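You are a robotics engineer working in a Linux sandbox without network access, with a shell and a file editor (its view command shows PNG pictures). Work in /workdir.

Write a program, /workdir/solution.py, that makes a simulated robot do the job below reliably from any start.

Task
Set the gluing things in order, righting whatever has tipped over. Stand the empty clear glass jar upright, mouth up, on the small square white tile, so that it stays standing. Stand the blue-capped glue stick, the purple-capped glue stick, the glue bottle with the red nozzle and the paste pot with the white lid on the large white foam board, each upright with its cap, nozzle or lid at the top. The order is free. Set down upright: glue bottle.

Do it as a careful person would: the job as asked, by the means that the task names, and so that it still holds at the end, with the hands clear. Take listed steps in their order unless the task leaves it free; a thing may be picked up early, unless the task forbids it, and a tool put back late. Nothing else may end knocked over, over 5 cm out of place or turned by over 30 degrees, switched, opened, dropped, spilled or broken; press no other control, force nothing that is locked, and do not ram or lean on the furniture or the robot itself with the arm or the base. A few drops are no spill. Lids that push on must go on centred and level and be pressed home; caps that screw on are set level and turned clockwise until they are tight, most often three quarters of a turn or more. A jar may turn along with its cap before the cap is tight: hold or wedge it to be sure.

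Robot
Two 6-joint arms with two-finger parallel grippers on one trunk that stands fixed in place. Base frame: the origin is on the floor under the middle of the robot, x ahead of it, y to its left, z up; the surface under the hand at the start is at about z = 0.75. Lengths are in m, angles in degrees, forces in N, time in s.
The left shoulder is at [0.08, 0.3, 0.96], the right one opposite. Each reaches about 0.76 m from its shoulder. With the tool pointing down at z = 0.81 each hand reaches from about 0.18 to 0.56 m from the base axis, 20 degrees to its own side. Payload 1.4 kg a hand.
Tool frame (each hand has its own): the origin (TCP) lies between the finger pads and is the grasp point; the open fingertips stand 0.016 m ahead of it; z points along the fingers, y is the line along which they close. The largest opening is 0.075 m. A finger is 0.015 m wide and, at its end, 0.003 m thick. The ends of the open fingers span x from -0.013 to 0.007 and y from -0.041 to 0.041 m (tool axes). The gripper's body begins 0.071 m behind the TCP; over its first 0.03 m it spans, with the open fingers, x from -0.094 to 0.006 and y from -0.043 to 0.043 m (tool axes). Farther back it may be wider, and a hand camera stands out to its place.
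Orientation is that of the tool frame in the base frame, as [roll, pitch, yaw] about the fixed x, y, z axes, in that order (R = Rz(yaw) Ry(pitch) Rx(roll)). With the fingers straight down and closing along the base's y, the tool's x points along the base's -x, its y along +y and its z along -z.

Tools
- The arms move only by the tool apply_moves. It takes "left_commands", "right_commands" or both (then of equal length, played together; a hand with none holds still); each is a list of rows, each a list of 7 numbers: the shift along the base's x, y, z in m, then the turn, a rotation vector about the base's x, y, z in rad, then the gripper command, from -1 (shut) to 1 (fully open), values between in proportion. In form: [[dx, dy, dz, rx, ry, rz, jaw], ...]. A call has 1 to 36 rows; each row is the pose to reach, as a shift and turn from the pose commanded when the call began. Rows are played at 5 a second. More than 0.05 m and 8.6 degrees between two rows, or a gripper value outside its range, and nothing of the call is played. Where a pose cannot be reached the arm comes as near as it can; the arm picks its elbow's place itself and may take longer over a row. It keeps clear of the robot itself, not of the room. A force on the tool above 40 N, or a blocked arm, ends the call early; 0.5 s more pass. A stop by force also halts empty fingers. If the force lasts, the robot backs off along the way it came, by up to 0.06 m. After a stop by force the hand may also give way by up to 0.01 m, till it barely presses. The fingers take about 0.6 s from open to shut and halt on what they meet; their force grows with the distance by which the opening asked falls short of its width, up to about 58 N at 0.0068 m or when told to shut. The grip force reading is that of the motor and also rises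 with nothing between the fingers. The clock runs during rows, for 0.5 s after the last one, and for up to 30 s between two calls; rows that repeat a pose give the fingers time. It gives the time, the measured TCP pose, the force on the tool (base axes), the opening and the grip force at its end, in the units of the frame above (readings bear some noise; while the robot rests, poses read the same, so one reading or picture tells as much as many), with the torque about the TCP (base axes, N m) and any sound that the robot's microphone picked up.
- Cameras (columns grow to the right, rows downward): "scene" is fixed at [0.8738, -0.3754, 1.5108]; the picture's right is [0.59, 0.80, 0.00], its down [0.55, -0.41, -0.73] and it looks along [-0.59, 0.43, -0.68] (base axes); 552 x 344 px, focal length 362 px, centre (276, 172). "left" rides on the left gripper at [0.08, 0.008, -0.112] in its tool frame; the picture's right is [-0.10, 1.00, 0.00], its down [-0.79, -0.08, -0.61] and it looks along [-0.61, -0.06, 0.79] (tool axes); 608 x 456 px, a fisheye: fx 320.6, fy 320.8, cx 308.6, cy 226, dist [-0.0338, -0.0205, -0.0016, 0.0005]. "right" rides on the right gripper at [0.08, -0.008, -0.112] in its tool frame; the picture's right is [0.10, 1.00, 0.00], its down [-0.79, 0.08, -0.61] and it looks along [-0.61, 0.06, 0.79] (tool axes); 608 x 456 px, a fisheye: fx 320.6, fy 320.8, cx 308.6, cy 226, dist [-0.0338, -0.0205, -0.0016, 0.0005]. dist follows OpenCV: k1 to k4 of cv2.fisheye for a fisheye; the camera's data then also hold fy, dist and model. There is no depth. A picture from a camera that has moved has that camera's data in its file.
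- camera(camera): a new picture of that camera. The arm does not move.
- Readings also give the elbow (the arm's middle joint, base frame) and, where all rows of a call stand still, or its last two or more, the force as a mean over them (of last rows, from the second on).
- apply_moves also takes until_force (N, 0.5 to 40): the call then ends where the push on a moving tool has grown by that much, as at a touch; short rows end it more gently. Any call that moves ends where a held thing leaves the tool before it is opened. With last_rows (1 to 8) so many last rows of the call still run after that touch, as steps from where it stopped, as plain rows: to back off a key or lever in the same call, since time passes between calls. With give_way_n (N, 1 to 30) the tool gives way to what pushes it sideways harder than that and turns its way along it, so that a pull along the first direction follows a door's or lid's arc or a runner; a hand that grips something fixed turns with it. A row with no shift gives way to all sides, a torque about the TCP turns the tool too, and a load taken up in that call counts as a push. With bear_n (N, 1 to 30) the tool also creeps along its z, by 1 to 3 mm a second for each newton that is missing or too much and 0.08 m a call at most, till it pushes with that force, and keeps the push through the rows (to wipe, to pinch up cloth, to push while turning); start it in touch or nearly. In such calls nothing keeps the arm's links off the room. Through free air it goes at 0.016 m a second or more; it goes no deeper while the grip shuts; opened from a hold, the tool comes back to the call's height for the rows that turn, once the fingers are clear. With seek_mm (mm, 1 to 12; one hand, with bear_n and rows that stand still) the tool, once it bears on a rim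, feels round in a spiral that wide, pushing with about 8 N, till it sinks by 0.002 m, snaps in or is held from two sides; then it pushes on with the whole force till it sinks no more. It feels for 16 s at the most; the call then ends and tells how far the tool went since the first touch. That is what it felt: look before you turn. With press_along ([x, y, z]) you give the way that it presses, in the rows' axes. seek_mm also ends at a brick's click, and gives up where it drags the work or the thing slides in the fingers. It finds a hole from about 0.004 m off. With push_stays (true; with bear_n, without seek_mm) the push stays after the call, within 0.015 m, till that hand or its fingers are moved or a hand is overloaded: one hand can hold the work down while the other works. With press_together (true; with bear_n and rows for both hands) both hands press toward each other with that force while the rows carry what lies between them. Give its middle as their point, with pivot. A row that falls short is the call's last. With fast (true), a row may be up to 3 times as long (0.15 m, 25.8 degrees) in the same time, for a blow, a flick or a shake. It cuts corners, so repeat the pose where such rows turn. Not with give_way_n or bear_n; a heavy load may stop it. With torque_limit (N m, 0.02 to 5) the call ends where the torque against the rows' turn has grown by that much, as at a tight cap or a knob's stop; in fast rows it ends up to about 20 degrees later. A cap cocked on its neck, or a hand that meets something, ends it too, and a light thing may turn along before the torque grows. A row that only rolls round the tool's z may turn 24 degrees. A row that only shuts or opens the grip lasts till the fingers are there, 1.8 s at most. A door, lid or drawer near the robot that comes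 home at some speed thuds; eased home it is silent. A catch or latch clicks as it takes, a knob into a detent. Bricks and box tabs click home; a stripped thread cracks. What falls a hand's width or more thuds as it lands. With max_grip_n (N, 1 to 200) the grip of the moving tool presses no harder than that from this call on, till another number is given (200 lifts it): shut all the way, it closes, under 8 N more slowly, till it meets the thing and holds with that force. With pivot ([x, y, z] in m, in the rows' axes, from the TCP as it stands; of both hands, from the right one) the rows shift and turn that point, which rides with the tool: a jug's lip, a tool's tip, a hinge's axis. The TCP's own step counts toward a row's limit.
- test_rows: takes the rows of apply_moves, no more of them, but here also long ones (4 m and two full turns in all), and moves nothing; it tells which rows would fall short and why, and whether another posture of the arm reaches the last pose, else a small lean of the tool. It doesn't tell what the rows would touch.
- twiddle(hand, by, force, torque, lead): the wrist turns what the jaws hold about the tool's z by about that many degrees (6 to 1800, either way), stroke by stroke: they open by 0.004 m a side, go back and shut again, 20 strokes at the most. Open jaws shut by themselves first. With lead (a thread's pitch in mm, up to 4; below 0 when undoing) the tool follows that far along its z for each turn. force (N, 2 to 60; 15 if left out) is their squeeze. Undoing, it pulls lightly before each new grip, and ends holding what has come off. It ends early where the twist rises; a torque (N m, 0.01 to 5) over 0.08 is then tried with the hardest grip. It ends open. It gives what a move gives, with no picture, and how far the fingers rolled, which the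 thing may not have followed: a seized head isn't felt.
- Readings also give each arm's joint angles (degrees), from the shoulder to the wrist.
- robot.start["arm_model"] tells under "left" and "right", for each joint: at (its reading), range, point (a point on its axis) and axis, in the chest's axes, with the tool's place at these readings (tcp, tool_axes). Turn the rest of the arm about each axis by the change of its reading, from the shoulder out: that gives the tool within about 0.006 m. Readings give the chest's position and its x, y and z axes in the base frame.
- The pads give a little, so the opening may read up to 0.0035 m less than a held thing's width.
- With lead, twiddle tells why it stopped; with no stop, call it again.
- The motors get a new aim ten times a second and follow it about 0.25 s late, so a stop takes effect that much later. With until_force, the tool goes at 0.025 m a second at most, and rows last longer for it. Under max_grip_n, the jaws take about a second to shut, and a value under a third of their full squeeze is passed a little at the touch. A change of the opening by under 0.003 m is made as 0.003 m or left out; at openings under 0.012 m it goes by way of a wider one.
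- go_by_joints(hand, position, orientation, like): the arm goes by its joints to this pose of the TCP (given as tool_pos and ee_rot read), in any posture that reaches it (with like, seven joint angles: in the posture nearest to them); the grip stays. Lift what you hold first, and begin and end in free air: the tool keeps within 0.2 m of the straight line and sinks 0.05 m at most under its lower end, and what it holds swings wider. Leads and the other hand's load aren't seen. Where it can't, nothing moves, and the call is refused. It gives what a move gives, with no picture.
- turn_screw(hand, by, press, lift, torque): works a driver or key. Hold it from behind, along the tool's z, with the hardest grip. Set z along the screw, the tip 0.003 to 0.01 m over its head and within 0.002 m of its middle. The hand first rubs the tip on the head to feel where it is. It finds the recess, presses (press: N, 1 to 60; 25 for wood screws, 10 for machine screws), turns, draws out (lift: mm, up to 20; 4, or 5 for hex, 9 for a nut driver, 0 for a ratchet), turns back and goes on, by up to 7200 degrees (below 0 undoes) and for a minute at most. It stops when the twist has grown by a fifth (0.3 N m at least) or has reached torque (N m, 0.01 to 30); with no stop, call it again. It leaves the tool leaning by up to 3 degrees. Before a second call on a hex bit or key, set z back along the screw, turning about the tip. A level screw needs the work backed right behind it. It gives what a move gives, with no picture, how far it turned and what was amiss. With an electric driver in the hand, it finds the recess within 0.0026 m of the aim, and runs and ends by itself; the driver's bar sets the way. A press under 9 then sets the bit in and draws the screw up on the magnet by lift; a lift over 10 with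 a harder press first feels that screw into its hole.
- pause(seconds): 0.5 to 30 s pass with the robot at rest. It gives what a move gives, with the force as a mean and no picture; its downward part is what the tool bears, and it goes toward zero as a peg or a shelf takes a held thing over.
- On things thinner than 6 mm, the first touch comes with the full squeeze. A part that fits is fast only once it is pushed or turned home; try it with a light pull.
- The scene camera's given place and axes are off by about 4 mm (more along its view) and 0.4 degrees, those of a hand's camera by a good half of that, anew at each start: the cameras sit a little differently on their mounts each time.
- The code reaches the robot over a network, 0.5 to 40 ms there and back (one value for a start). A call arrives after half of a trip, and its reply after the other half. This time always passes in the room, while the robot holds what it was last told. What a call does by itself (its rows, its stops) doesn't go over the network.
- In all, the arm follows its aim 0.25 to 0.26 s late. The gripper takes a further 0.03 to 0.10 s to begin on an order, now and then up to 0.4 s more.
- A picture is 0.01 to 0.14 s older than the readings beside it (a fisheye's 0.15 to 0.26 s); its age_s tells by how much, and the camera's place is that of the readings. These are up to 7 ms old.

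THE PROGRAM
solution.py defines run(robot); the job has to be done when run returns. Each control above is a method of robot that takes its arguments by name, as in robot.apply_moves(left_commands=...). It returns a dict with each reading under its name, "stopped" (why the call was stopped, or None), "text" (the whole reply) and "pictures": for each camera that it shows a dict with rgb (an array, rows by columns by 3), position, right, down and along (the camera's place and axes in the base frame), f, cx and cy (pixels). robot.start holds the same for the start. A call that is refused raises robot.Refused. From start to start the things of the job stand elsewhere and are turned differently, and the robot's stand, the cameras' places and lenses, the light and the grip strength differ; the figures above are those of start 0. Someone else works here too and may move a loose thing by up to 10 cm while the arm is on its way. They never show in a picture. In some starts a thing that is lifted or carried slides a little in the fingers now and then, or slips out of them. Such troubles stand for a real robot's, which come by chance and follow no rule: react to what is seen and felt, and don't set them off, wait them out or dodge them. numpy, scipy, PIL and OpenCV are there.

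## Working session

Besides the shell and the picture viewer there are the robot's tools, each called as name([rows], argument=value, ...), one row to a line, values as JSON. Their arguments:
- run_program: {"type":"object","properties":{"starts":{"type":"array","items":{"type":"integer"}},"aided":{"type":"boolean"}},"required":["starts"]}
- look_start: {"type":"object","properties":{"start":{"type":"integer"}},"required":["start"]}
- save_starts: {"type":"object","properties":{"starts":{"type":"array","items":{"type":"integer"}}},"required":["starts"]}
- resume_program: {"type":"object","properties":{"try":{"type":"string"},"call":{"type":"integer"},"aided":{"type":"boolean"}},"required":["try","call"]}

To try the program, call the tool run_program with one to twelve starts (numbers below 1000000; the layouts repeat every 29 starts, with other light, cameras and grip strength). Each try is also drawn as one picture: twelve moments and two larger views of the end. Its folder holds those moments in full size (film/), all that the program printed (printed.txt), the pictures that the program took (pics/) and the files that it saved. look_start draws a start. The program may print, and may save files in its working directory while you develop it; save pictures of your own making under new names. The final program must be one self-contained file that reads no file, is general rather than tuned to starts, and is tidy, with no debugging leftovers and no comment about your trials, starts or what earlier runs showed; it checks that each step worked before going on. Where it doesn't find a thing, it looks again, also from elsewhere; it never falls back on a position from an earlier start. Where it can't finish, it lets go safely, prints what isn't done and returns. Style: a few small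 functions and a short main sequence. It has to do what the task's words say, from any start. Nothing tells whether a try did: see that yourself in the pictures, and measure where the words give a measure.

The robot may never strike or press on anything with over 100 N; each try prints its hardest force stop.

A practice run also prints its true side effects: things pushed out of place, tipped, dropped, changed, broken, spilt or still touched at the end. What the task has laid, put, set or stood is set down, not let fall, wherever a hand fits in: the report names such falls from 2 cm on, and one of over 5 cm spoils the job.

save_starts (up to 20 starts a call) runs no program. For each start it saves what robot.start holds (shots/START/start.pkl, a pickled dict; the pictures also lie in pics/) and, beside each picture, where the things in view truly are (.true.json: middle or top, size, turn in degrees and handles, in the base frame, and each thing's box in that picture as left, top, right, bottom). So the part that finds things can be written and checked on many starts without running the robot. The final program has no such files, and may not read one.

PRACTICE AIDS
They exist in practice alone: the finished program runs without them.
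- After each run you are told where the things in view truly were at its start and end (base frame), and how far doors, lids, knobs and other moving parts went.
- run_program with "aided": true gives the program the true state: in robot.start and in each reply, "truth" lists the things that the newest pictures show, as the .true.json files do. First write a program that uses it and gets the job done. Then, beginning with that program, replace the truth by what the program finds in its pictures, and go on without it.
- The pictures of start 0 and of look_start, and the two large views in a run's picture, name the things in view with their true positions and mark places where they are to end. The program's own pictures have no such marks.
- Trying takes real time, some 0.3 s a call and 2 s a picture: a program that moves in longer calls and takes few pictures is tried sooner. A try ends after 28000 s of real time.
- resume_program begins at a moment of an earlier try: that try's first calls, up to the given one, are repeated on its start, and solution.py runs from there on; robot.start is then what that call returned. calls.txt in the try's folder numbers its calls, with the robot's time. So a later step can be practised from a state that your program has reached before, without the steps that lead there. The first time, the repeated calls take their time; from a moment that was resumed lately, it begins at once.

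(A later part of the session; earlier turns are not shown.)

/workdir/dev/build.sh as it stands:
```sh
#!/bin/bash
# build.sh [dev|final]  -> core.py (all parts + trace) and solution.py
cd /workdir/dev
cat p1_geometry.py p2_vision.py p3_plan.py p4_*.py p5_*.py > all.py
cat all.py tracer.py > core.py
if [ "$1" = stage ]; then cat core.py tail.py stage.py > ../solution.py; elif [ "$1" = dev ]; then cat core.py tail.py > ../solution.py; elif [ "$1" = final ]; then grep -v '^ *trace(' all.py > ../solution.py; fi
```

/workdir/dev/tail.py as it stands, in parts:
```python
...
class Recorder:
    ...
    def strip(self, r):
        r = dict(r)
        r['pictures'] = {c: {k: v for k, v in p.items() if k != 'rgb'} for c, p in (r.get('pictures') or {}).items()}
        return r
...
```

```bash
cd /workdir/dev && sed -n 880,1320p ../solution.py
```

```text
        total, shown = total + dot(np.nan_to_num(contrast), weights), shown + weights.sum(-1)
    return total / shown


def likeness(views, name, poses, blur=0.0, unseen=0.0):
    """For each pose, the share of a thing's outline that the views show, if its edges may lie `blur` off.

    What is hidden is left out, or else counts as much as `unseen`.
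    """
    totals, shown = {}, {}
    for view in views:
        for part in SHAPES[name]:
            points, outward, lengths = outline(part, poses, view.eye, 16 if blur else 48)
            pixel = np.linalg.norm(points - view.eye, axis=-1) / view.focal[0]
            step = outward * np.minimum(blur + 2.5 * pixel, 0.9 * part.foot)[..., None]
            inside, outside = view.sample(part.colour, np.stack([points - step, points + step]))
            contrast = np.nan_to_num(((inside - outside) * np.sign(lengths) / 0.3).clip(-1, 1), nan=unseen)
            weights = abs(lengths) / pixel * (unseen > 0 or view.shows(part.colour, points))
            totals[part.colour] = totals.get(part.colour, 0) + dot(contrast, weights)
            shown[part.colour] = shown.get(part.colour, 0) + weights.sum(-1)
    if "lid" in totals:     # where its top doesn't show, the pot's sides have to tell
        totals["lid"] += 14 * totals["solid"] / (shown["solid"] + 20)
    scores = [totals[colour] / (shown[colour] + 20) for colour in totals]
    return (2 * scores[0] + scores[-1]) / 3 + (0.3 * stripe(views, name, poses) if name in STRIPES else 0)


def refit(views, name, guess, reaches=(8, 4, 2), spread=PLACE_SPREAD):
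    """Fit a pose to the edges near it; `spread` tells how far each of its numbers may be off.

    Each part may swell or shrink by a pixel or two, as blurred edges do.
    """
    x = expected = np.r_[guess, np.zeros(4)]
    for reach in reaches:
        found = [(view, find_edges(view, name, x[:6], reach)) for view in views]
        for _ in range(4):
            rows = np.vstack([edge_equations(view, edges, x[:6], reach, x[6:]) for view, edges in found])
            x = x + newton_step(rows[:, 6:-1], rows[:, -1], x - expected, np.r_[spread, np.ones(4)])
    return x[:6]


def mouth_evidence(views, pose):
    """How much more glass the views show through the foot of a lying jar than through its mouth."""
    disc, evidence = grid([-1, 0, 1], [-2, -1, 0, 1, 2], 0) * [0.014, 0.009, 0], 0
    for view in views:
        ends = view.sample("glass", np.stack([to_world(shifted(pose, z), disc) for z in (0, length_of("jar"))]))
        shown = np.isfinite(ends).mean(1).min()
        if shown:
            aslant = abs(np.sin(2 * np.arccos(unit(pose[:3] - view.eye) @ frame(pose)[:, 2])))
            evidence += shown * aslant * np.subtract(*np.nanmedian(ends, 1))
    return evidence


def right_way_round(views, name, pose):
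    """A pose, turned end for end if a lying jar's mouth or a standing pot's neck is not where it should be."""
    evidence = 0
    if name == "jar" and is_lying(pose):
        evidence = mouth_evidence(views, pose)
    elif name == "paste pot" and is_upright(pose):
        evidence = stripe(views, name, shifted(pose, 0.002)[None])[0]
    if evidence > -0.1:
        return pose
    return np.r_[shifted(pose, length_of(name))[:4], wrap(pose[4] + np.pi), pose[5]]


def features(name, pose, eye):
    """Points at which a thing keeps its looks whatever lies behind it: its near side or, of glass, the outline."""
    points, angles = [], np.linspace(0, 2 * np.pi, 48, endpoint=False)
    for part in SHAPES[name]:
        if part.colour == "glass":
            edge, outward, lengths = outline(part, pose[None], eye, 128)
            points += [(edge + outward * offset)[lengths != 0] for offset in np.linspace(-0.004, 0.003, 10)]
        else:
            rings = np.linspace(ring(part, 0, angles), ring(part, 1, angles), int((part.high - part.low) * 500) + 1)
            points.append(to_world(pose, rings[dot((eye - pose[:3]) @ frame(pose) - rings, rings * [1, 1, 0]) > 0]))
    return np.vstack(points)


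def slide(name, pose, before, after, favour):
    """How far a held thing, at a pose in one view, has sunk in the fingers by the next, and how well that fits.

    That it has stayed in place counts more by `favour`.
    """
    points, drops = features(name, pose, before.eye), np.arange(36) / 1000
    then = before.covering({}).sample("detail", points)
    points = after.eye + (points[np.isfinite(then)] - before.eye) @ before.axes @ after.axes.T
    now = after.covering({}).sample("detail", points - drops[:, None, None] * UP)
    match = unit(np.nan_to_num(now)) @ unit(then[np.isfinite(then)]) + favour * (drops == 0)
    return drops[match.argmax()], match.max()


def within_reach(points):
    return (points[..., 0] > 0.15) & (np.hypot(points[..., 0] - 0.06, abs(points[..., 1]) - 0.3) < 0.71)


def candidates(world, views, name, centre, radius, lying):
    """Poses round a centre that put a thing's most telling part where its colour shows."""
    part = SHAPES[name][-1]._replace(colour="print") if name == "paste pot" else SHAPES[name][0]
    step, halfway = np.clip(0.3 * part.foot, 0.005, 0.02), (part.low + part.high) / 2
    offsets = np.arange(-radius, radius, step)
    places = grid(centre[0] + offsets, centre[1] + offsets, TABLE)
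    places = places[(np.linalg.norm(places[:, :2] - centre[:2], axis=1) < radius) & within_reach(places)]
    if name not in SUPPORTS:
        places[:, 2] = world.floor(places)
    elif name == "tile" and "board" in world.things:
        places = places[world.depth_on("board", places) < -0.02]
    places[:, 2] += lying_height(name) if lying else halfway
    around = grid([-1, 0, 1], [-1, 0, 1], 0) * 0.4 * part.foot
    colour = np.array([view.sample(part.colour, places[:, None] + around) for view in views])
    colour = np.nansum(colour, (0, 2)) / (np.isfinite(colour).sum((0, 2)) + 4)
    turns = 360 if lying else {"board": 180, "bottle": 180, "tile": 90}.get(name, 1)
    places = places[np.argsort(-colour)[:150 if part.colour in HUES else 1000 if turns > 1 else 3000]]
    return shifted(poses_at(places, np.arange(0, turns, 15) * DEG, lying * np.pi / 2), -halfway), step


def search(world, views, name, near, favour):
    """The pose, upright or lying, in which the views show a thing best, and its likeness.

    A known pose counts more by `favour`. With `near`, only its surroundings are searched.
    """
    views = [view.covering(world.things, but=name) for view in views]
    centre, radius = (middle(world.things[name]), 0.22) if near else (np.array([0.4, 0.0]), 0.6)
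    found = [refit(views, name, world.things[name], (14, 7, 3))] if name in world.things else []
    for lying in (0,) if name in SUPPORTS else (0, 1):
        poses, step = candidates(world, views, name, centre, radius, lying)
        scores = np.concatenate([likeness(views, name, some, 0.7 * step)
                                 for some in np.array_split(poses, len(poses) // 2000 + 1)])
        for _ in range(4):
            best = poses[scores.argmax()]
            found.append(refit(views, name, best))
            apart = np.linalg.norm(to_world(poses, skin(name)[::16]) - to_world(best, skin(name)[::16]), axis=-1)
            scores[apart.max(-1) < 0.03] = -np.inf
    found = np.array(found)
    inside_another = world.distances(to_world(found, skin(name)), name).min(-1) < -0.012
    scores = likeness(views, name, found) - 0.25 * inside_another
    scores[0] += favour * (name in world.things)
    return found[scores.argmax()], scores.max()


def map_table(world, views):
    """Mark where the views show bare wood or a support; anything else may be clutter."""
    points = np.dstack([CELLS, np.full(CELLS.shape[:2], TABLE)])
    clutter = np.array([view.covering({}).sample("solid", points) for view in views])
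    world.bare |= (clutter < 0.4).sum(0) > 0.3 * np.isfinite(clutter).sum(0)
    for name, pose in world.things.items():
        outside = -world.depth_on(name, points) if name in SUPPORTS else distance_to(name, pose, points) - 0.025
        world.bare |= outside < 0.015
    clear = cv2.erode(world.bare.astype(np.uint8), np.ones((3, 3)))
    world.relief = np.where(clear, world.floor(points), TABLE + 0.025)


# ---------------------------------------------------------------- the job

SOUGHT = ("board", "bottle", "blue stick", "purple stick", "tile", "paste pot", "paint pot", "jar")
FOUND = (0.55, 0.52, 0.48, 0.33)      # the least likeness at which a thing counts as found, look after look
STILL_THERE = 0.25  # and at which it counts as being where it was expected
UNCHANGED = 0.2     # the least match of a held thing with its last picture
STAGE = 0.35        # the longest way that a thing is carried without a look at it
GRIP_FORCE = 25
GUARD = 25          # the rise in force that stops the hand near a thing
STANDING = [0.01, 0.01, 0.003, FIXED, FIXED, FIXED]
LYING = [0.01, 0.01, 0.003, 0.05, FIXED, FIXED]


class Bench:
    """The robot with its two arms and what it knows of the table."""

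    def __init__(self, robot):
        self.robot, self.world, self.scene_error = robot, World(), np.zeros(6)
        self.things, self.order, self.setbacks, self.doubts = self.world.things, list(JOBS), Counter(), Counter()
        self.arms = [Arm(robot, "left"), Arm(robot, "right")]

    def check(self, margin, patience, doubt):
        """Raise a doubt if a test's margin is below zero. For each earlier time, `patience` more is let pass."""
        if margin + patience * self.doubts[doubt] < 0:
            self.doubts[doubt] += 1
            raise Trouble(doubt)

    def look(self, arm=None):
        """A view from an arm's camera, or from the scene camera."""
        reply = self.robot.pause(seconds=0.5)
        for each in self.arms:
            each.note(reply)
        camera = arm.side if arm else "scene"
        view = View(self.robot.camera(camera=camera)["pictures"][camera], arm, self.arms)
        if not arm:
            view.place(self.scene_error)
        return view

    def park(self, arm):
        goal = np.array([0.28, 0.56 * arm.sign, 1.02, 0.5 * arm.sign, 155 * DEG, 0])
        if stride(goal - arm.pose) > 0.04:
            travel(self.world, arm, goal)

    def look_round(self, arm, aims):
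        """Views from an arm's camera, high above all things: for each (point, count), that many of the point."""
        views, unknown = [], World()
        for point, count in aims:
            for pose in lookouts(unknown, arm, point, count):
                with suppress(Trouble):
                    travel(unknown, arm, pose)
                views.append(self.look(arm))
        self.park(arm)
        return views

    def look_at(self, points):
        """Views of some points from above, by the cameras that can get there."""
        return [view for arm in self.arms for view in self.look_round(
            arm, [(point, 2 + (point[1] * arm.sign > 0)) for point in points if point[1] * arm.sign > -0.15])]

    def look_over(self, x):
        """Views along the whole width of the table."""
        return [view for arm in self.arms for view in self.look_round(
            arm, [(spot, 1) for spot in grid(x, np.array([0.05, 0.22, 0.4]) * arm.sign, TABLE)])]

    def find(self, name, views):
        """Find a thing in the views. While in doubt, add views of its last place and then of the whole table."""
        known = name in self.things
        for again, enough in enumerate(FOUND):
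            near = known and again < 2
            if again:
                views += self.look_at([middle(self.things[name])]) if near else self.look_over(0.25 + 0.1 * again)
                calibrate(views, self.arms, dict(self.things), (12, 6, 3), 0.3)
            pose, score = search(self.world, views, name, near, favour=0.15)
            if score > enough:
                self.things[name] = right_way_round(views, name, pose)
                return
        self.things.pop(name, None)
        print(f"The {name} was not found.")

    def survey(self):
        """Look the table over with all cameras, calibrate the arms on the way, and find the things."""
        for arm in self.arms:
            arm.move(arm.pose + [0, 0, 0.12, 0, -20 * DEG, 0], 0.15)
            self.park(arm)
        views = [self.look()]
        self.find("board", views)
        if "board" not in self.things:
            raise Trouble("the arms can't be calibrated without the board")
        for arm in self.arms:
            own = self.look_round(arm, [(self.things["board"][:3], 3), (np.array([0.48, 0.22 * arm.sign, TABLE]), 2)])
            arm.camera += camera_shift(own)
            views += own
        calibrate(views, self.arms, self.things, (40, 25, 12, 6, 3))
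        for names in SOUGHT[1:5], SOUGHT[5:]:
            for name in names:
                self.find(name, views)
            calibrate(views, self.arms, self.things, (6, 3, 2))
        self.scene_error = views[0].error
        map_table(self.world, views)

    def review(self, names):
        """Look at some things anew from above, and find them, their neighbours and any lost things again."""
        points = [middle(self.things[name]) for name in names if name in self.things]
        for arm in self.arms:
            self.park(arm)
        views = [self.look()] + self.look_at(points)
        calibrate(views, self.arms, dict(self.things), (12, 6, 3), 0.3)
        for name in SOUGHT:
            if name not in self.things or any(np.linalg.norm(point - middle(self.things[name])) < 0.16 for point in points):
                self.find(name, views)
        map_table(self.world, views)

    def confirm(self, name, views, guess):
        """A thing's pose as close views show it, if it rests where it is expected."""
        views = [view.covering(self.things, but=name) for view in views]
        pose = refit(views, name, guess, (14, 7, 3), LYING if is_lying(guess) or name in SUPPORTS else STANDING)
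        score = likeness(views[-1:], name, pose[None], blur=0.002, unseen=0.35)[0]
        self.check(score + 0.06 * (len(views) - 1) - STILL_THERE, 0.04, f"the {name} is not seen in its place")
        self.check(0.03 - stride(pose - guess), 0, f"the {name} is off its place")
        return pose

    def close_in(self, plan):
        """Bring the open fingers round a thing, looking on the way; gives its pose."""
        arm, name, pose, views = plan.arm, plan.name, plan.source, []
        for back in (HOVER / 2, 0, 0):
            views.append(self.look(arm))
            pose = self.confirm(name, views, np.r_[pose[:2], plan.source[2], pose[3:]])
            goal = shifted(hand_for(pose, plan.tilt, plan.grip), -back)
            if stride(goal - arm.pose) > 0.015:
                arm.move(goal, until_force=GUARD)
            arm.settle(goal)
        if name == "jar" and not plan.final and is_lying(pose):
            self.check(mouth_evidence(views, pose) + 0.1, 1, "the jar seems to lie the other way round")
        return pose

    def take(self, plan):
        """Go up to a thing, see that it is still there, and grip it."""
        arm, name, hover = plan.arm, plan.name, shifted(hand_for(plan.source, plan.tilt, plan.grip), -HOVER)
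        travel(self.world, arm, hover)
        seen, score = search(self.world, [self.look(arm)], name, near=True, favour=0.4)
        if score > FOUND[0] + 0.1 * self.setbacks[name] and np.linalg.norm(middle(seen) - middle(plan.source)) > 0.02:
            self.things[name] = seen
            raise Trouble(f"the {name} has moved")
        try:
            pose = self.close_in(plan)
        except Trouble:
            arm.move(hover)
            raise
        arm.set_jaw(-1.0, max_grip_n=GRIP_FORCE)
        hand, across = arm.pose, frame(arm.pose)[:, 1]
        self.things[name] = np.r_[pose[:3] + across * dot(across, hand[:3] - pose[:3]), hand[3], pose[4], hand[5]]

    def convey(self, plan, way):
        """Move the hand along a way, and with it the thing that it holds."""
        hand = plan.arm.pose
        try:
            plan.arm.follow(way, 0.08)
            plan.arm.settle(way[-1])
        finally:
            self.things[plan.name] = carried(self.things[plan.name], hand, plan.arm.pose)

    def hand_over(self, plan, target):
        """The hand's pose at which the thing in it hangs over a target."""
        return carried(plan.arm.pose, self.things[plan.name], shifted(target, up=LIFT))

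    def carry(self, plan, target):
        """Take a held thing to hang over a target, in stages, after each making up for any slide in the fingers."""
        arm, name, view = plan.arm, plan.name, self.look(plan.arm)
        for _ in range(16):
            if abs(arm.opening - plan.grip.width) > plan.grip.leeway:
                raise Trouble(f"the fingers don't hold the {name} well")
            pose, goal, opening = self.things[name], self.hand_over(plan, target), arm.opening
            if stride(goal - arm.pose) < 0.015:
                return view
            lack = TABLE + LIFT - to_world(pose, skin(name))[:, 2].min()
            way = np.array([arm.pose, shifted(arm.pose, up=lack)]) if lack > 0.012 else route(self.world, arm, goal, name)
            self.convey(plan, way[progress(way) <= progress(way)[-1] / np.ceil(progress(way)[-1] / STAGE)])
            earlier, view = view, self.look(arm)
            drop, match = slide(name, pose, earlier, view, 0.2 if abs(arm.opening - opening) < 0.0005 else 0.1)
            self.check(match - UNCHANGED, 0.04, f"the {name} has shifted in the fingers")
            self.things[name] = shifted(self.things[name], up=-drop)
        raise Trouble(f"the {name} does not get to its place")

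    def aim(self, plan, view):
        """The plan's target, corrected by a close view of the support."""
        if not plan.final:
            return plan.target
        support = JOBS[plan.name].support
        target = carried(plan.target, self.things[support], self.confirm(support, [view], self.things[support]))
        return np.r_[target[:2], plan.target[2:]]

    def set_down(self, arm, above, drop):
        """Lower the hand from a pose, after `drop` in small steps, till the thing in it stands, and open it."""
        stalled = 0
        try:
            arm.settle(above)
            arm.move(shifted(above, up=-drop), 0.03, until_force=GUARD)
            while stalled < 2 and arm.pose[2] > above[2] - 2 * LIFT:
                height = arm.pose[2]
                arm.pass_through([np.r_[above[:2], height - 0.003, above[3:]]] * 2)
                stalled = stalled + 1 if height - arm.pose[2] < 0.001 else 0
        except Trouble as touch:
            print(f"Letting go early, since {touch}")
        arm.set_jaw(1.0)

    def give_up(self, plan):
        """Set down on the spot what the fingers may still hold, and take the hand straight up."""
        arm = plan.arm
        arm.set_jaw(-1.0)
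        if arm.holding:
            self.set_down(arm, arm.pose, 0)
        self.things[plan.name] = self.world.at_rest(plan.name, self.things[plan.name])
        try:
            arm.move(shifted(arm.pose, up=0.07))
        finally:
            arm.set_jaw(1.0)

    def transfer(self, plan):
        """Move a thing to its goal, or to where it can be gripped better."""
        arm, name = plan.arm, plan.name
        self.check(1 - plan.cost / BLOCKED, 0.15, f"no hand can get at the {name}")
        self.park(self.arms[1 - self.arms.index(arm)])
        self.take(plan)
        try:
            above = self.hand_over(plan, self.aim(plan, self.carry(plan, plan.target)))
        except Trouble:
            self.give_up(plan)
            raise
        self.things[name] = plan.target
        self.set_down(arm, above, LIFT - 0.01)
        arm.move(shifted(arm.pose, -HOVER, 0.005))
        seen = self.confirm(name, [self.look(arm)], plan.target)
        self.check(0.014 - np.linalg.norm(seen[:2] - plan.target[:2]), 0, f"the {name} has come down off its place")
        if not plan.final:
            self.things[name] = np.r_[seen[:2], plan.target[2], seen[3:]]

    def is_done(self, name):
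        support, pose = JOBS[name].support, self.things.get(name)
        return (pose is not None and support in self.things and is_upright(pose)
                and self.world.depth_on(support, pose) > SHAPES[name][-1].foot - 0.006)

    def pending(self):
        """The things still to move, in their order, but first those that lie in the way on a support."""
        names = [name for name in self.order if name in self.things and JOBS[name].support in self.things
                 and self.setbacks[name] < 7 and not self.is_done(name)]
        return sorted(names, key=lambda name: -self.world.floor(middle(self.things[name])))

    def put_off(self, names):
        self.order.sort(key=lambda name: name in names)

    def work(self):
        """Move things till all are seen to be in place; what gives trouble is looked at anew and tried later."""
        doubtful, checked = [], False
        for _ in range(36):
            left = self.pending()
            if checked and not left:
                return
            try:
                if doubtful or not left:
                    names, doubtful = doubtful or SUPPORTS, []
                    self.review(names)
                    checked = names == SUPPORTS
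                else:
                    plan = next_move(self.world, self.arms, left)
                    doubtful, checked = [plan.name], False
                    self.put_off(set(doubtful) - set(left))
                    self.transfer(plan)
                    doubtful = []
            except Trouble as trouble:
                print(f"Looking again, since {trouble}.")
                self.setbacks.update(doubtful)
                self.put_off([name for name in doubtful if self.setbacks[name] % 2 == 0])


def run(robot):
    bench = Bench(robot)
    try:
        bench.survey()
        bench.work()
        for arm in bench.arms:
            bench.park(arm)
    except Trouble as trouble:
        print(f"Stopping, since {trouble}.")
    left = [name for name in JOBS if not bench.is_done(name)]
    print("Not done: " + ", ".join(left) if left else "All things stand in their places.")
```

```bash
cd /workdir/dev && cat stage.py && cat tail.py && python - <<'E'
import re
for f in ['p1_geometry.py','p2_vision.py','p3_plan.py','p4_find.py','p5_job.py']:
    s=open(f).read(); print(f, repr(s[:40]), repr(s[-30:]))
E
```

```text
# ================= development only: lay a thing down to practise righting it
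import zlib
_convey = Bench.convey
def convey(self, plan, way):
    _convey(self, plan, way)
    if not hasattr(self, 'staged'):
        k = zlib.crc32(self.robot.start['pictures']['scene']['rgb'].tobytes())
        self.staged = [['blue stick', 'bottle'], ['purple stick', 'paste pot']][k % 2]; self.count = {}
    self.count[plan.name] = self.count.get(plan.name, 0) + 1
    if plan.name in self.staged and self.count[plan.name] == (1 if plan.name != 'purple stick' else 2):
        arm = plan.arm; a = (30 if plan.name == 'bottle' else 62) * DEG
        c = arm.pose + np.array([[0, 0, 0.005, 0, a, 0], [0, 0, 0.005, 0, -a, 0], [0, 0, 0.005, 0, 0, a], [0, 0, 0.005, 0, 0, -a]])
        cost = pose_cost(self.world, arm, c, plan.name); back = arm.pose
        trace('STAGE', plan.name, cost)
        try: arm.move(c[cost.argmin()], 0.1)
        except Trouble: pass
        arm.set_jaw(1.0); arm.move(shifted(back, up=0.05), 0.1)
        raise Trouble('staged')
Bench.convey = convey


# ================= development only
import pickle, time, traceback
class Recorder:
    def __init__(self, robot):
        self._r, self.start, self.Refused = robot, robot.start, robot.Refused
        self.log = [('start', {}, self.strip(robot.start))]
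        self.truth = robot.start.get('truth')
    def strip(self, r):
        r = dict(r)
        r['pictures'] = {c: {k: v for k, v in p.items() if k != 'rgb'} for c, p in (r.get('pictures') or {}).items()}
        return r
    def __getattr__(self, name):
        def call(**kw):
            r = getattr(self._r, name)(**kw)
            self.log.append((name, kw, self.strip(r)))
            if r.get('stopped'): trace('STOP', r['stopped'])
            return r
        return call
    def save(self):
        pickle.dump(self.log, open('log.pkl', 'wb'))
_run = run
def run(robot):
    global TRACE_TO
    robot = Recorder(robot)
    out = open('trace.txt', 'w')
    TRACE_TO = lambda s: out.write('%d %s\n' % (len(robot.log) - 1, s))
    try:
        _run(robot)
    except Exception:
        print(traceback.format_exc()[-400:])
    finally:
        robot.save(); out.close()
p1_geometry.py '"""Stand the glass jar on the tile and t' ' 0 and self.opening > 0.008\n\n\n'
p2_vision.py '# --------------------------------------' 'rst_thing:].reshape(-1, 6)))\n\n'
p3_plan.py '# --------------------------------------' 'art ** 2)\n    return chosen\n\n\n'
p4_find.py '\n# -------------------------------------' 'loor(points), TABLE + 0.025)\n\n'
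p5_job.py '\n# -------------------------------------' 'ings stand in their places.")\n'
```

```bash
cd /workdir/dev && python - <<'E'
fs=['p1_geometry.py','p2_vision.py','p3_plan.py','p4_find.py','p5_job.py']
for i,f in enumerate(fs):
    s=open(f).read().strip('\n')+'\n'+('\n\n' if i<4 else '')
    open(f,'w').write(s)
E
./build.sh stage && python -c "import ast;ast.parse(open('../solution.py').read())"
```

```text
(no output)
```

run_program(starts=[19,2,16,9], aided=true)

```text
start 19: the program ran to its end; ended at 1264 s after 582 calls; force stops 0; side effects: none; picture: runs/022_start19/film.png
truly, at the start (base frame, m): rinsing jar middle [0.541, 0.24, 0.782], turned -89.0 degrees; drip tile middle [0.377, 0.125, 0.753], turned 21.0 degrees; white glue bottle middle [0.513, 0.009, 0.837], turned 5.0 degrees; foam base board top [0.38, -0.181, 0.755], turned -90.0 degrees; glue stick middle [0.53, -0.221, 0.791], turned -90.0 degrees; glue stick middle [0.55, -0.131, 0.791], turned -90.0 degrees; paste pot middle [0.39, 0.019, 0.775], turned -90.0 degrees; paint pot lid middle [0.43, 0.239, 0.797], turned -90.0 degrees; paint pot middle [0.43, 0.239, 0.775], turned -90.0 degrees; glue stick cap middle [0.53, -0.221, 0.822], turned -90.0 degrees; foam base board middle [0.38, -0.181, 0.752], turned -90.0 degrees; blue glue stick knob middle [0.53, -0.221, 0.756], turned to -0.0 degrees (shut 0.0, open 720.0); paper swim ring middle [0.585, -0.315, 0.75], its own corners [[0.574, -0.304, 0.75], [0.574, -0.326, 0.75], [0.596, -0.326, 0.75], [0.596, -0.304, 0.75]], 100% lying open; glue stick cap middle [0.55, -0.131, 0.822], turned -90.0 degrees; paper swim ring middle [0.58, -0.385, 0.75], its own corners [[0.569, -0.374, 0.75], [0.569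, -0.396, 0.75], [0.591, -0.396, 0.75], [0.591, -0.374, 0.75]], 100% lying open; purple glue stick knob middle [0.55, -0.131, 0.756], turned to -0.0 degrees (shut 0.0, open 720.0)
truly, at the end (base frame, m): rinsing jar middle [0.377, 0.126, 0.8], turned 29.0 degrees; drip tile middle [0.377, 0.125, 0.753], turned 21.0 degrees; white glue bottle middle [0.382, -0.116, 0.842], turned 21.0 degrees; foam base board top [0.381, -0.181, 0.755], turned -90.0 degrees; glue stick middle [0.417, -0.257, 0.796], turned -91.0 degrees; glue stick middle [0.341, -0.253, 0.796], turned -45.0 degrees; paste pot middle [0.346, -0.197, 0.78], turned -90.0 degrees; glue stick cap middle [0.341, -0.253, 0.827], turned -45.0 degrees; glue stick cap middle [0.417, -0.257, 0.827], turned -91.0 degrees; purple glue stick knob middle [0.341, -0.253, 0.761], turned to 0.0 degrees (shut 0.0, open 720.0); paint pot lid middle [0.43, 0.239, 0.797], turned -90.0 degrees; blue glue stick knob middle [0.417, -0.257, 0.761], turned to 0.1 degrees (shut 0.0, open 720.0); paste pot lid middle [0.346, -0.197, 0.802], turned -90.0 degrees; paint pot middle [0.43, 0.239, 0.775], turned -90.0 degrees; paper swim ring middle [0.58, -0.385, 0.75], its own corners [[0.569, -0.374, 0.75], [0.569, -0.396, 0.75], [0.591, -0.396, 0.75], [0.591, -0.374, 0.75]], 100% lying open
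truly, parts that move: blue glue stick knob turns from 0 (shut) to 720 (open) degrees: -0 at the start, -0 to 0.1 on the way, 0.1 at the end; purple glue stick knob turns from 0 (shut) to 720 (open) degrees: -0 at the start, -0 to -0 on the way, 0 at the end; black binder clip jaw turns from 0 (shut) to 38 (open) degrees: -0 at the start, -0 to -0 on the way, -0 at the end; black binder clip upper wire turns from 0 (shut) to 160 (open) degrees: -0 at the start, -0 to -0 on the way, -0 at the end; hot glue rod slides from 0 (shut) to 45 (open) mm: 0 at the start, 0 to 0 on the way, 0 at the end; black binder clip lower wire turns from 0 (shut) to 160 (open) degrees: -0 at the start, -0 to -0 on the way, -0 at the end
Looking again, since staged.
Looking again, since the purple stick is off its place.
Looking again, since staged.
Looking again, since stopped in row 5 (left hand): the held thing left the tool; the commanded pose is now the measured one.
All things stand in their places.

start 2: the program ran to its end; ended at 1116 s after 516 calls; force stops 0; side effects: none; picture: runs/022_start2/film.png
truly, at the start (base frame, m): rinsing jar middle [0.591, 0.252, 0.782], turned -89.0 degrees; drip tile middle [0.457, 0.122, 0.753], turned 120.0 degrees; white glue bottle middle [0.562, 0.066, 0.837], turned -178.0 degrees; foam base board top [0.43, -0.169, 0.755], turned -90.0 degrees; glue stick middle [0.58, -0.209, 0.791], turned -90.0 degrees; glue stick middle [0.6, -0.119, 0.791], turned -90.0 degrees; paste pot middle [0.44, 0.031, 0.775], turned -90.0 degrees; paint pot lid middle [0.48, 0.251, 0.797], turned -90.0 degrees; paint pot middle [0.48, 0.251, 0.775], turned -90.0 degrees; foam base board middle [0.43, -0.169, 0.752], turned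 -90.0 degrees; glue stick cap middle [0.58, -0.209, 0.822], turned -90.0 degrees; blue glue stick knob middle [0.58, -0.209, 0.756], turned to -0.0 degrees (shut 0.0, open 720.0); paper swim ring middle [0.635, -0.315, 0.75], its own corners [[0.624, -0.304, 0.75], [0.624, -0.326, 0.75], [0.646, -0.326, 0.75], [0.646, -0.304, 0.75]], 100% lying open; glue stick cap middle [0.6, -0.119, 0.822], turned -90.0 degrees; paper swim ring middle [0.63, -0.385, 0.75], its own corners [[0.619, -0.374, 0.75], [0.619, -0.396, 0.75], [0.641, -0.396, 0.75], [0.641, -0.374, 0.75]], 100% lying open; paste pot lid middle [0.44, 0.031, 0.797], turned -90.0 degrees
truly, at the end (base frame, m): rinsing jar middle [0.457, 0.12, 0.8], turned 125.0 degrees; drip tile middle [0.457, 0.122, 0.753], turned 120.0 degrees; white glue bottle middle [0.427, -0.099, 0.842], turned -153.0 degrees; foam base board top [0.432, -0.17, 0.755], turned -90.0 degrees; glue stick middle [0.471, -0.246, 0.796], turned -50.0 degrees; glue stick middle [0.467, -0.175, 0.796], turned -135.0 degrees; paste pot middle [0.402, -0.18, 0.78], turned -90.0 degrees; glue stick cap middle [0.471, -0.246, 0.827], turned -50.0 degrees; paint pot lid middle [0.48, 0.251, 0.797], turned -90.0 degrees; paint pot middle [0.48, 0.251, 0.775], turned -90.0 degrees; blue glue stick knob middle [0.471, -0.246, 0.761], turned to 0.1 degrees (shut 0.0, open 720.0)
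truly, parts that move: blue glue stick knob turns from 0 (shut) to 720 (open) degrees: -0 at the start, -0 to 0.1 on the way, 0.1 at the end; purple glue stick knob turns from 0 (shut) to 720 (open) degrees: -0 at the start, -0 to -0 on the way, 0 at the end; black binder clip jaw turns from 0 (shut) to 38 (open) degrees: -0 at the start, -0 to -0 on the way, -0 at the end; black binder clip upper wire turns from 0 (shut) to 160 (open) degrees: -0 at the start, -0 to -0 on the way, -0 at the end; black binder clip lower wire turns from 0 (shut) to 160 (open) degrees: -0 at the start, -0 to -0 on the way, -0 at the end
Looking again, since staged.
Looking again, since the blue stick is not seen in its place.
Looking again, since the arm did not follow.
Looking again, since the jar has moved.
Looking again, since stopped in row 5 (left hand): the held thing left the tool; the commanded pose is now the measured one.
Looking again, since no hand can get at the bottle.
All things stand in their places.

start 16: the program ran to its end; ended at 1453 s after 646 calls; force stops 0; side effects: glue stick was dropped, not set down; glue stick was let fall 7 cm into its place; picture: runs/022_start16/film.png
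truly, at the start (base frame, m): rinsing jar middle [0.541, 0.155, 0.782], turned -89.0 degrees; drip tile middle [0.368, 0.042, 0.753], turned 35.0 degrees; white glue bottle middle [0.507, -0.033, 0.837], turned 62.0 degrees; foam base board top [0.38, -0.266, 0.755], turned -90.0 degrees; glue stick middle [0.53, -0.306, 0.791], turned -90.0 degrees; glue stick middle [0.55, -0.216, 0.791], turned -90.0 degrees; paste pot middle [0.39, -0.066, 0.775], turned -90.0 degrees; foam base board middle [0.38, -0.266, 0.752], turned -90.0 degrees; glue stick cap middle [0.53, -0.306, 0.822], turned -90.0 degrees; paint pot lid middle [0.43, 0.154, 0.797], turned -90.0 degrees; glue stick cap middle [0.55, -0.216, 0.822], turned -90.0 degrees; blue glue stick knob middle [0.53, -0.306, 0.756], turned to -0.0 degrees (shut 0.0, open 720.0); paint pot middle [0.43, 0.154, 0.775], turned -90.0 degrees; purple glue stick knob middle [0.55, -0.216, 0.756], turned to -0.0 degrees (shut 0.0, open 720.0); paper swim ring middle [0.58, -0.335, 0.75], its own corners [[0.569, -0.324, 0.75], [0.569, -0.346, 0.75], [0.591, -0.346, 0.75], [0.591, -0.324, 0.75]], 100% lying open; paper swim ring middle [0.585, -0.265, 0.75], its own corners [[0.574, -0.254, 0.75], [0.574, -0.276, 0.75], [0.596, -0.276, 0.75], [0.596, -0.254, 0.75]], 100% lying open
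truly, at the end (base frame, m): rinsing jar middle [0.369, 0.042, 0.8], turned -159.0 degrees; drip tile middle [0.368, 0.042, 0.753], turned 35.0 degrees; white glue bottle middle [0.382, -0.205, 0.842], turned 34.0 degrees; foam base board top [0.378, -0.267, 0.755], turned -90.0 degrees; glue stick middle [0.418, -0.352, 0.796], turned 140.0 degrees; glue stick middle [0.422, -0.305, 0.796], turned -108.0 degrees; paste pot middle [0.34, -0.308, 0.78], turned -154.0 degrees; glue stick cap middle [0.418, -0.352, 0.827], turned 140.0 degrees; paste pot lid middle [0.34, -0.308, 0.802], turned -154.0 degrees; glue stick cap middle [0.422, -0.305, 0.827], turned -108.0 degrees; blue glue stick knob middle [0.418, -0.352, 0.761], turned to 17.2 degrees (shut 0.0, open 720.0); purple glue stick knob middle [0.422, -0.305, 0.761], turned to -0.0 degrees (shut 0.0, open 720.0); foam base board middle [0.378, -0.267, 0.752], turned -90.0 degrees
truly, parts that move: blue glue stick knob turns from 0 (shut) to 720 (open) degrees: -0 at the start, -0 to 17.2 on the way, 17.2 at the end; purple glue stick knob turns from 0 (shut) to 720 (open) degrees: -0 at the start, -0 to -0 on the way, -0 at the end; black binder clip jaw turns from 0 (shut) to 38 (open) degrees: -0 at the start, -0 to -0 on the way, -0 at the end; black binder clip upper wire turns from 0 (shut) to 160 (open) degrees: -0 at the start, -0 to -0 on the way, -0 at the end
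Looking again, since staged.
Looking again, since the paste pot is not seen in its place.
Looking again, since the paste pot is not seen in its place.
Looking again, since staged.
All things stand in their places.

start 9: the program ran to its end; ended at 1280 s after 577 calls; force stops 0; side effects: none; picture: runs/022_start9/film.png
truly, at the start (base frame, m): rinsing jar middle [0.491, 0.218, 0.782], turned -89.0 degrees; drip tile middle [0.258, -0.026, 0.753], turned -175.0 degrees; white glue bottle middle [0.438, -0.011, 0.837], turned 86.0 degrees; foam base board top [0.33, -0.203, 0.755], turned -90.0 degrees; glue stick middle [0.48, -0.243, 0.791], turned -90.0 degrees; glue stick middle [0.5, -0.153, 0.791], turned -90.0 degrees; paste pot middle [0.34, -0.003, 0.775], turned -90.0 degrees; glue stick cap middle [0.48, -0.243, 0.822], turned -90.0 degrees; paint pot lid middle [0.38, 0.217, 0.797], turned -90.0 degrees; paint pot middle [0.38, 0.217, 0.775], turned -90.0 degrees; blue glue stick knob middle [0.48, -0.243, 0.756], turned to -0.0 degrees (shut 0.0, open 720.0); foam base board middle [0.33, -0.203, 0.752], turned -90.0 degrees; paper swim ring middle [0.53, -0.285, 0.75], its own corners [[0.519, -0.274, 0.75], [0.519, -0.296, 0.75], [0.541, -0.296, 0.75], [0.541, -0.274, 0.75]], 100% lying open; glue stick cap middle [0.5, -0.153, 0.822], turned -90.0 degrees; purple glue stick knob middle [0.5, -0.153, 0.756], turned to -0.0 degrees (shut 0.0, open 720.0); wooden parasol stand middle [0.6, -0.245, 0.763], turned -90.0 degrees
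truly, at the end (base frame, m): rinsing jar middle [0.259, -0.03, 0.8], turned 165.0 degrees; drip tile middle [0.258, -0.026, 0.753], turned -175.0 degrees; white glue bottle middle [0.291, -0.173, 0.842], turned -11.0 degrees; foam base board top [0.33, -0.203, 0.755], turned -90.0 degrees; glue stick middle [0.368, -0.276, 0.796], turned -165.0 degrees; glue stick middle [0.333, -0.128, 0.796], turned -120.0 degrees; paste pot middle [0.375, -0.206, 0.78], turned -103.0 degrees; glue stick cap middle [0.368, -0.276, 0.827], turned -165.0 degrees; blue glue stick knob middle [0.368, -0.276, 0.761], turned to 0.1 degrees (shut 0.0, open 720.0); paint pot lid middle [0.38, 0.217, 0.797], turned -90.0 degrees; paste pot lid middle [0.375, -0.206, 0.802], turned -103.0 degrees; craft paper sheet middle [0.612, 0.585, 0.75], its own corners [[0.511, 0.664, 0.75], [0.503, 0.517, 0.75], [0.713, 0.506, 0.75], [0.721, 0.653, 0.75]], 100% lying open; paint pot middle [0.38, 0.217, 0.775], turned -90.0 degrees; foam base board middle [0.33, -0.203, 0.752], turned -90.0 degrees
truly, parts that move: blue glue stick knob turns from 0 (shut) to 720 (open) degrees: -0 at the start, -0 to 0.1 on the way, 0.1 at the end; purple glue stick knob turns from 0 (shut) to 720 (open) degrees: -0 at the start, -0 to -0 on the way, -0 at the end; hot glue rod slides from 0 (shut) to 45 (open) mm: 0 at the start, 0 to 0 on the way, 0 at the end; black binder clip jaw turns from 0 (shut) to 38 (open) degrees: -0 at the start, -0 to -0 on the way, -0 at the end; black binder clip upper wire turns from 0 (shut) to 160 (open) degrees: -0 at the start, -0 to -0 on the way, -0 at the end; black binder clip lower wire turns from 0 (shut) to 160 (open) degrees: -0 at the start, -0 to -0 on the way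, -0 at the end; glue gun switch slides from 0 (shut) to 8 (open) mm: 0 at the start, 0 to 0 on the way, 0 at the end
Looking again, since staged.
Looking again, since staged.
Looking again, since stopped in row 5 (left hand): the held thing left the tool; the commanded pose is now the measured one.
Looking again, since the jar has come down off its place.
All things stand in their places.
```

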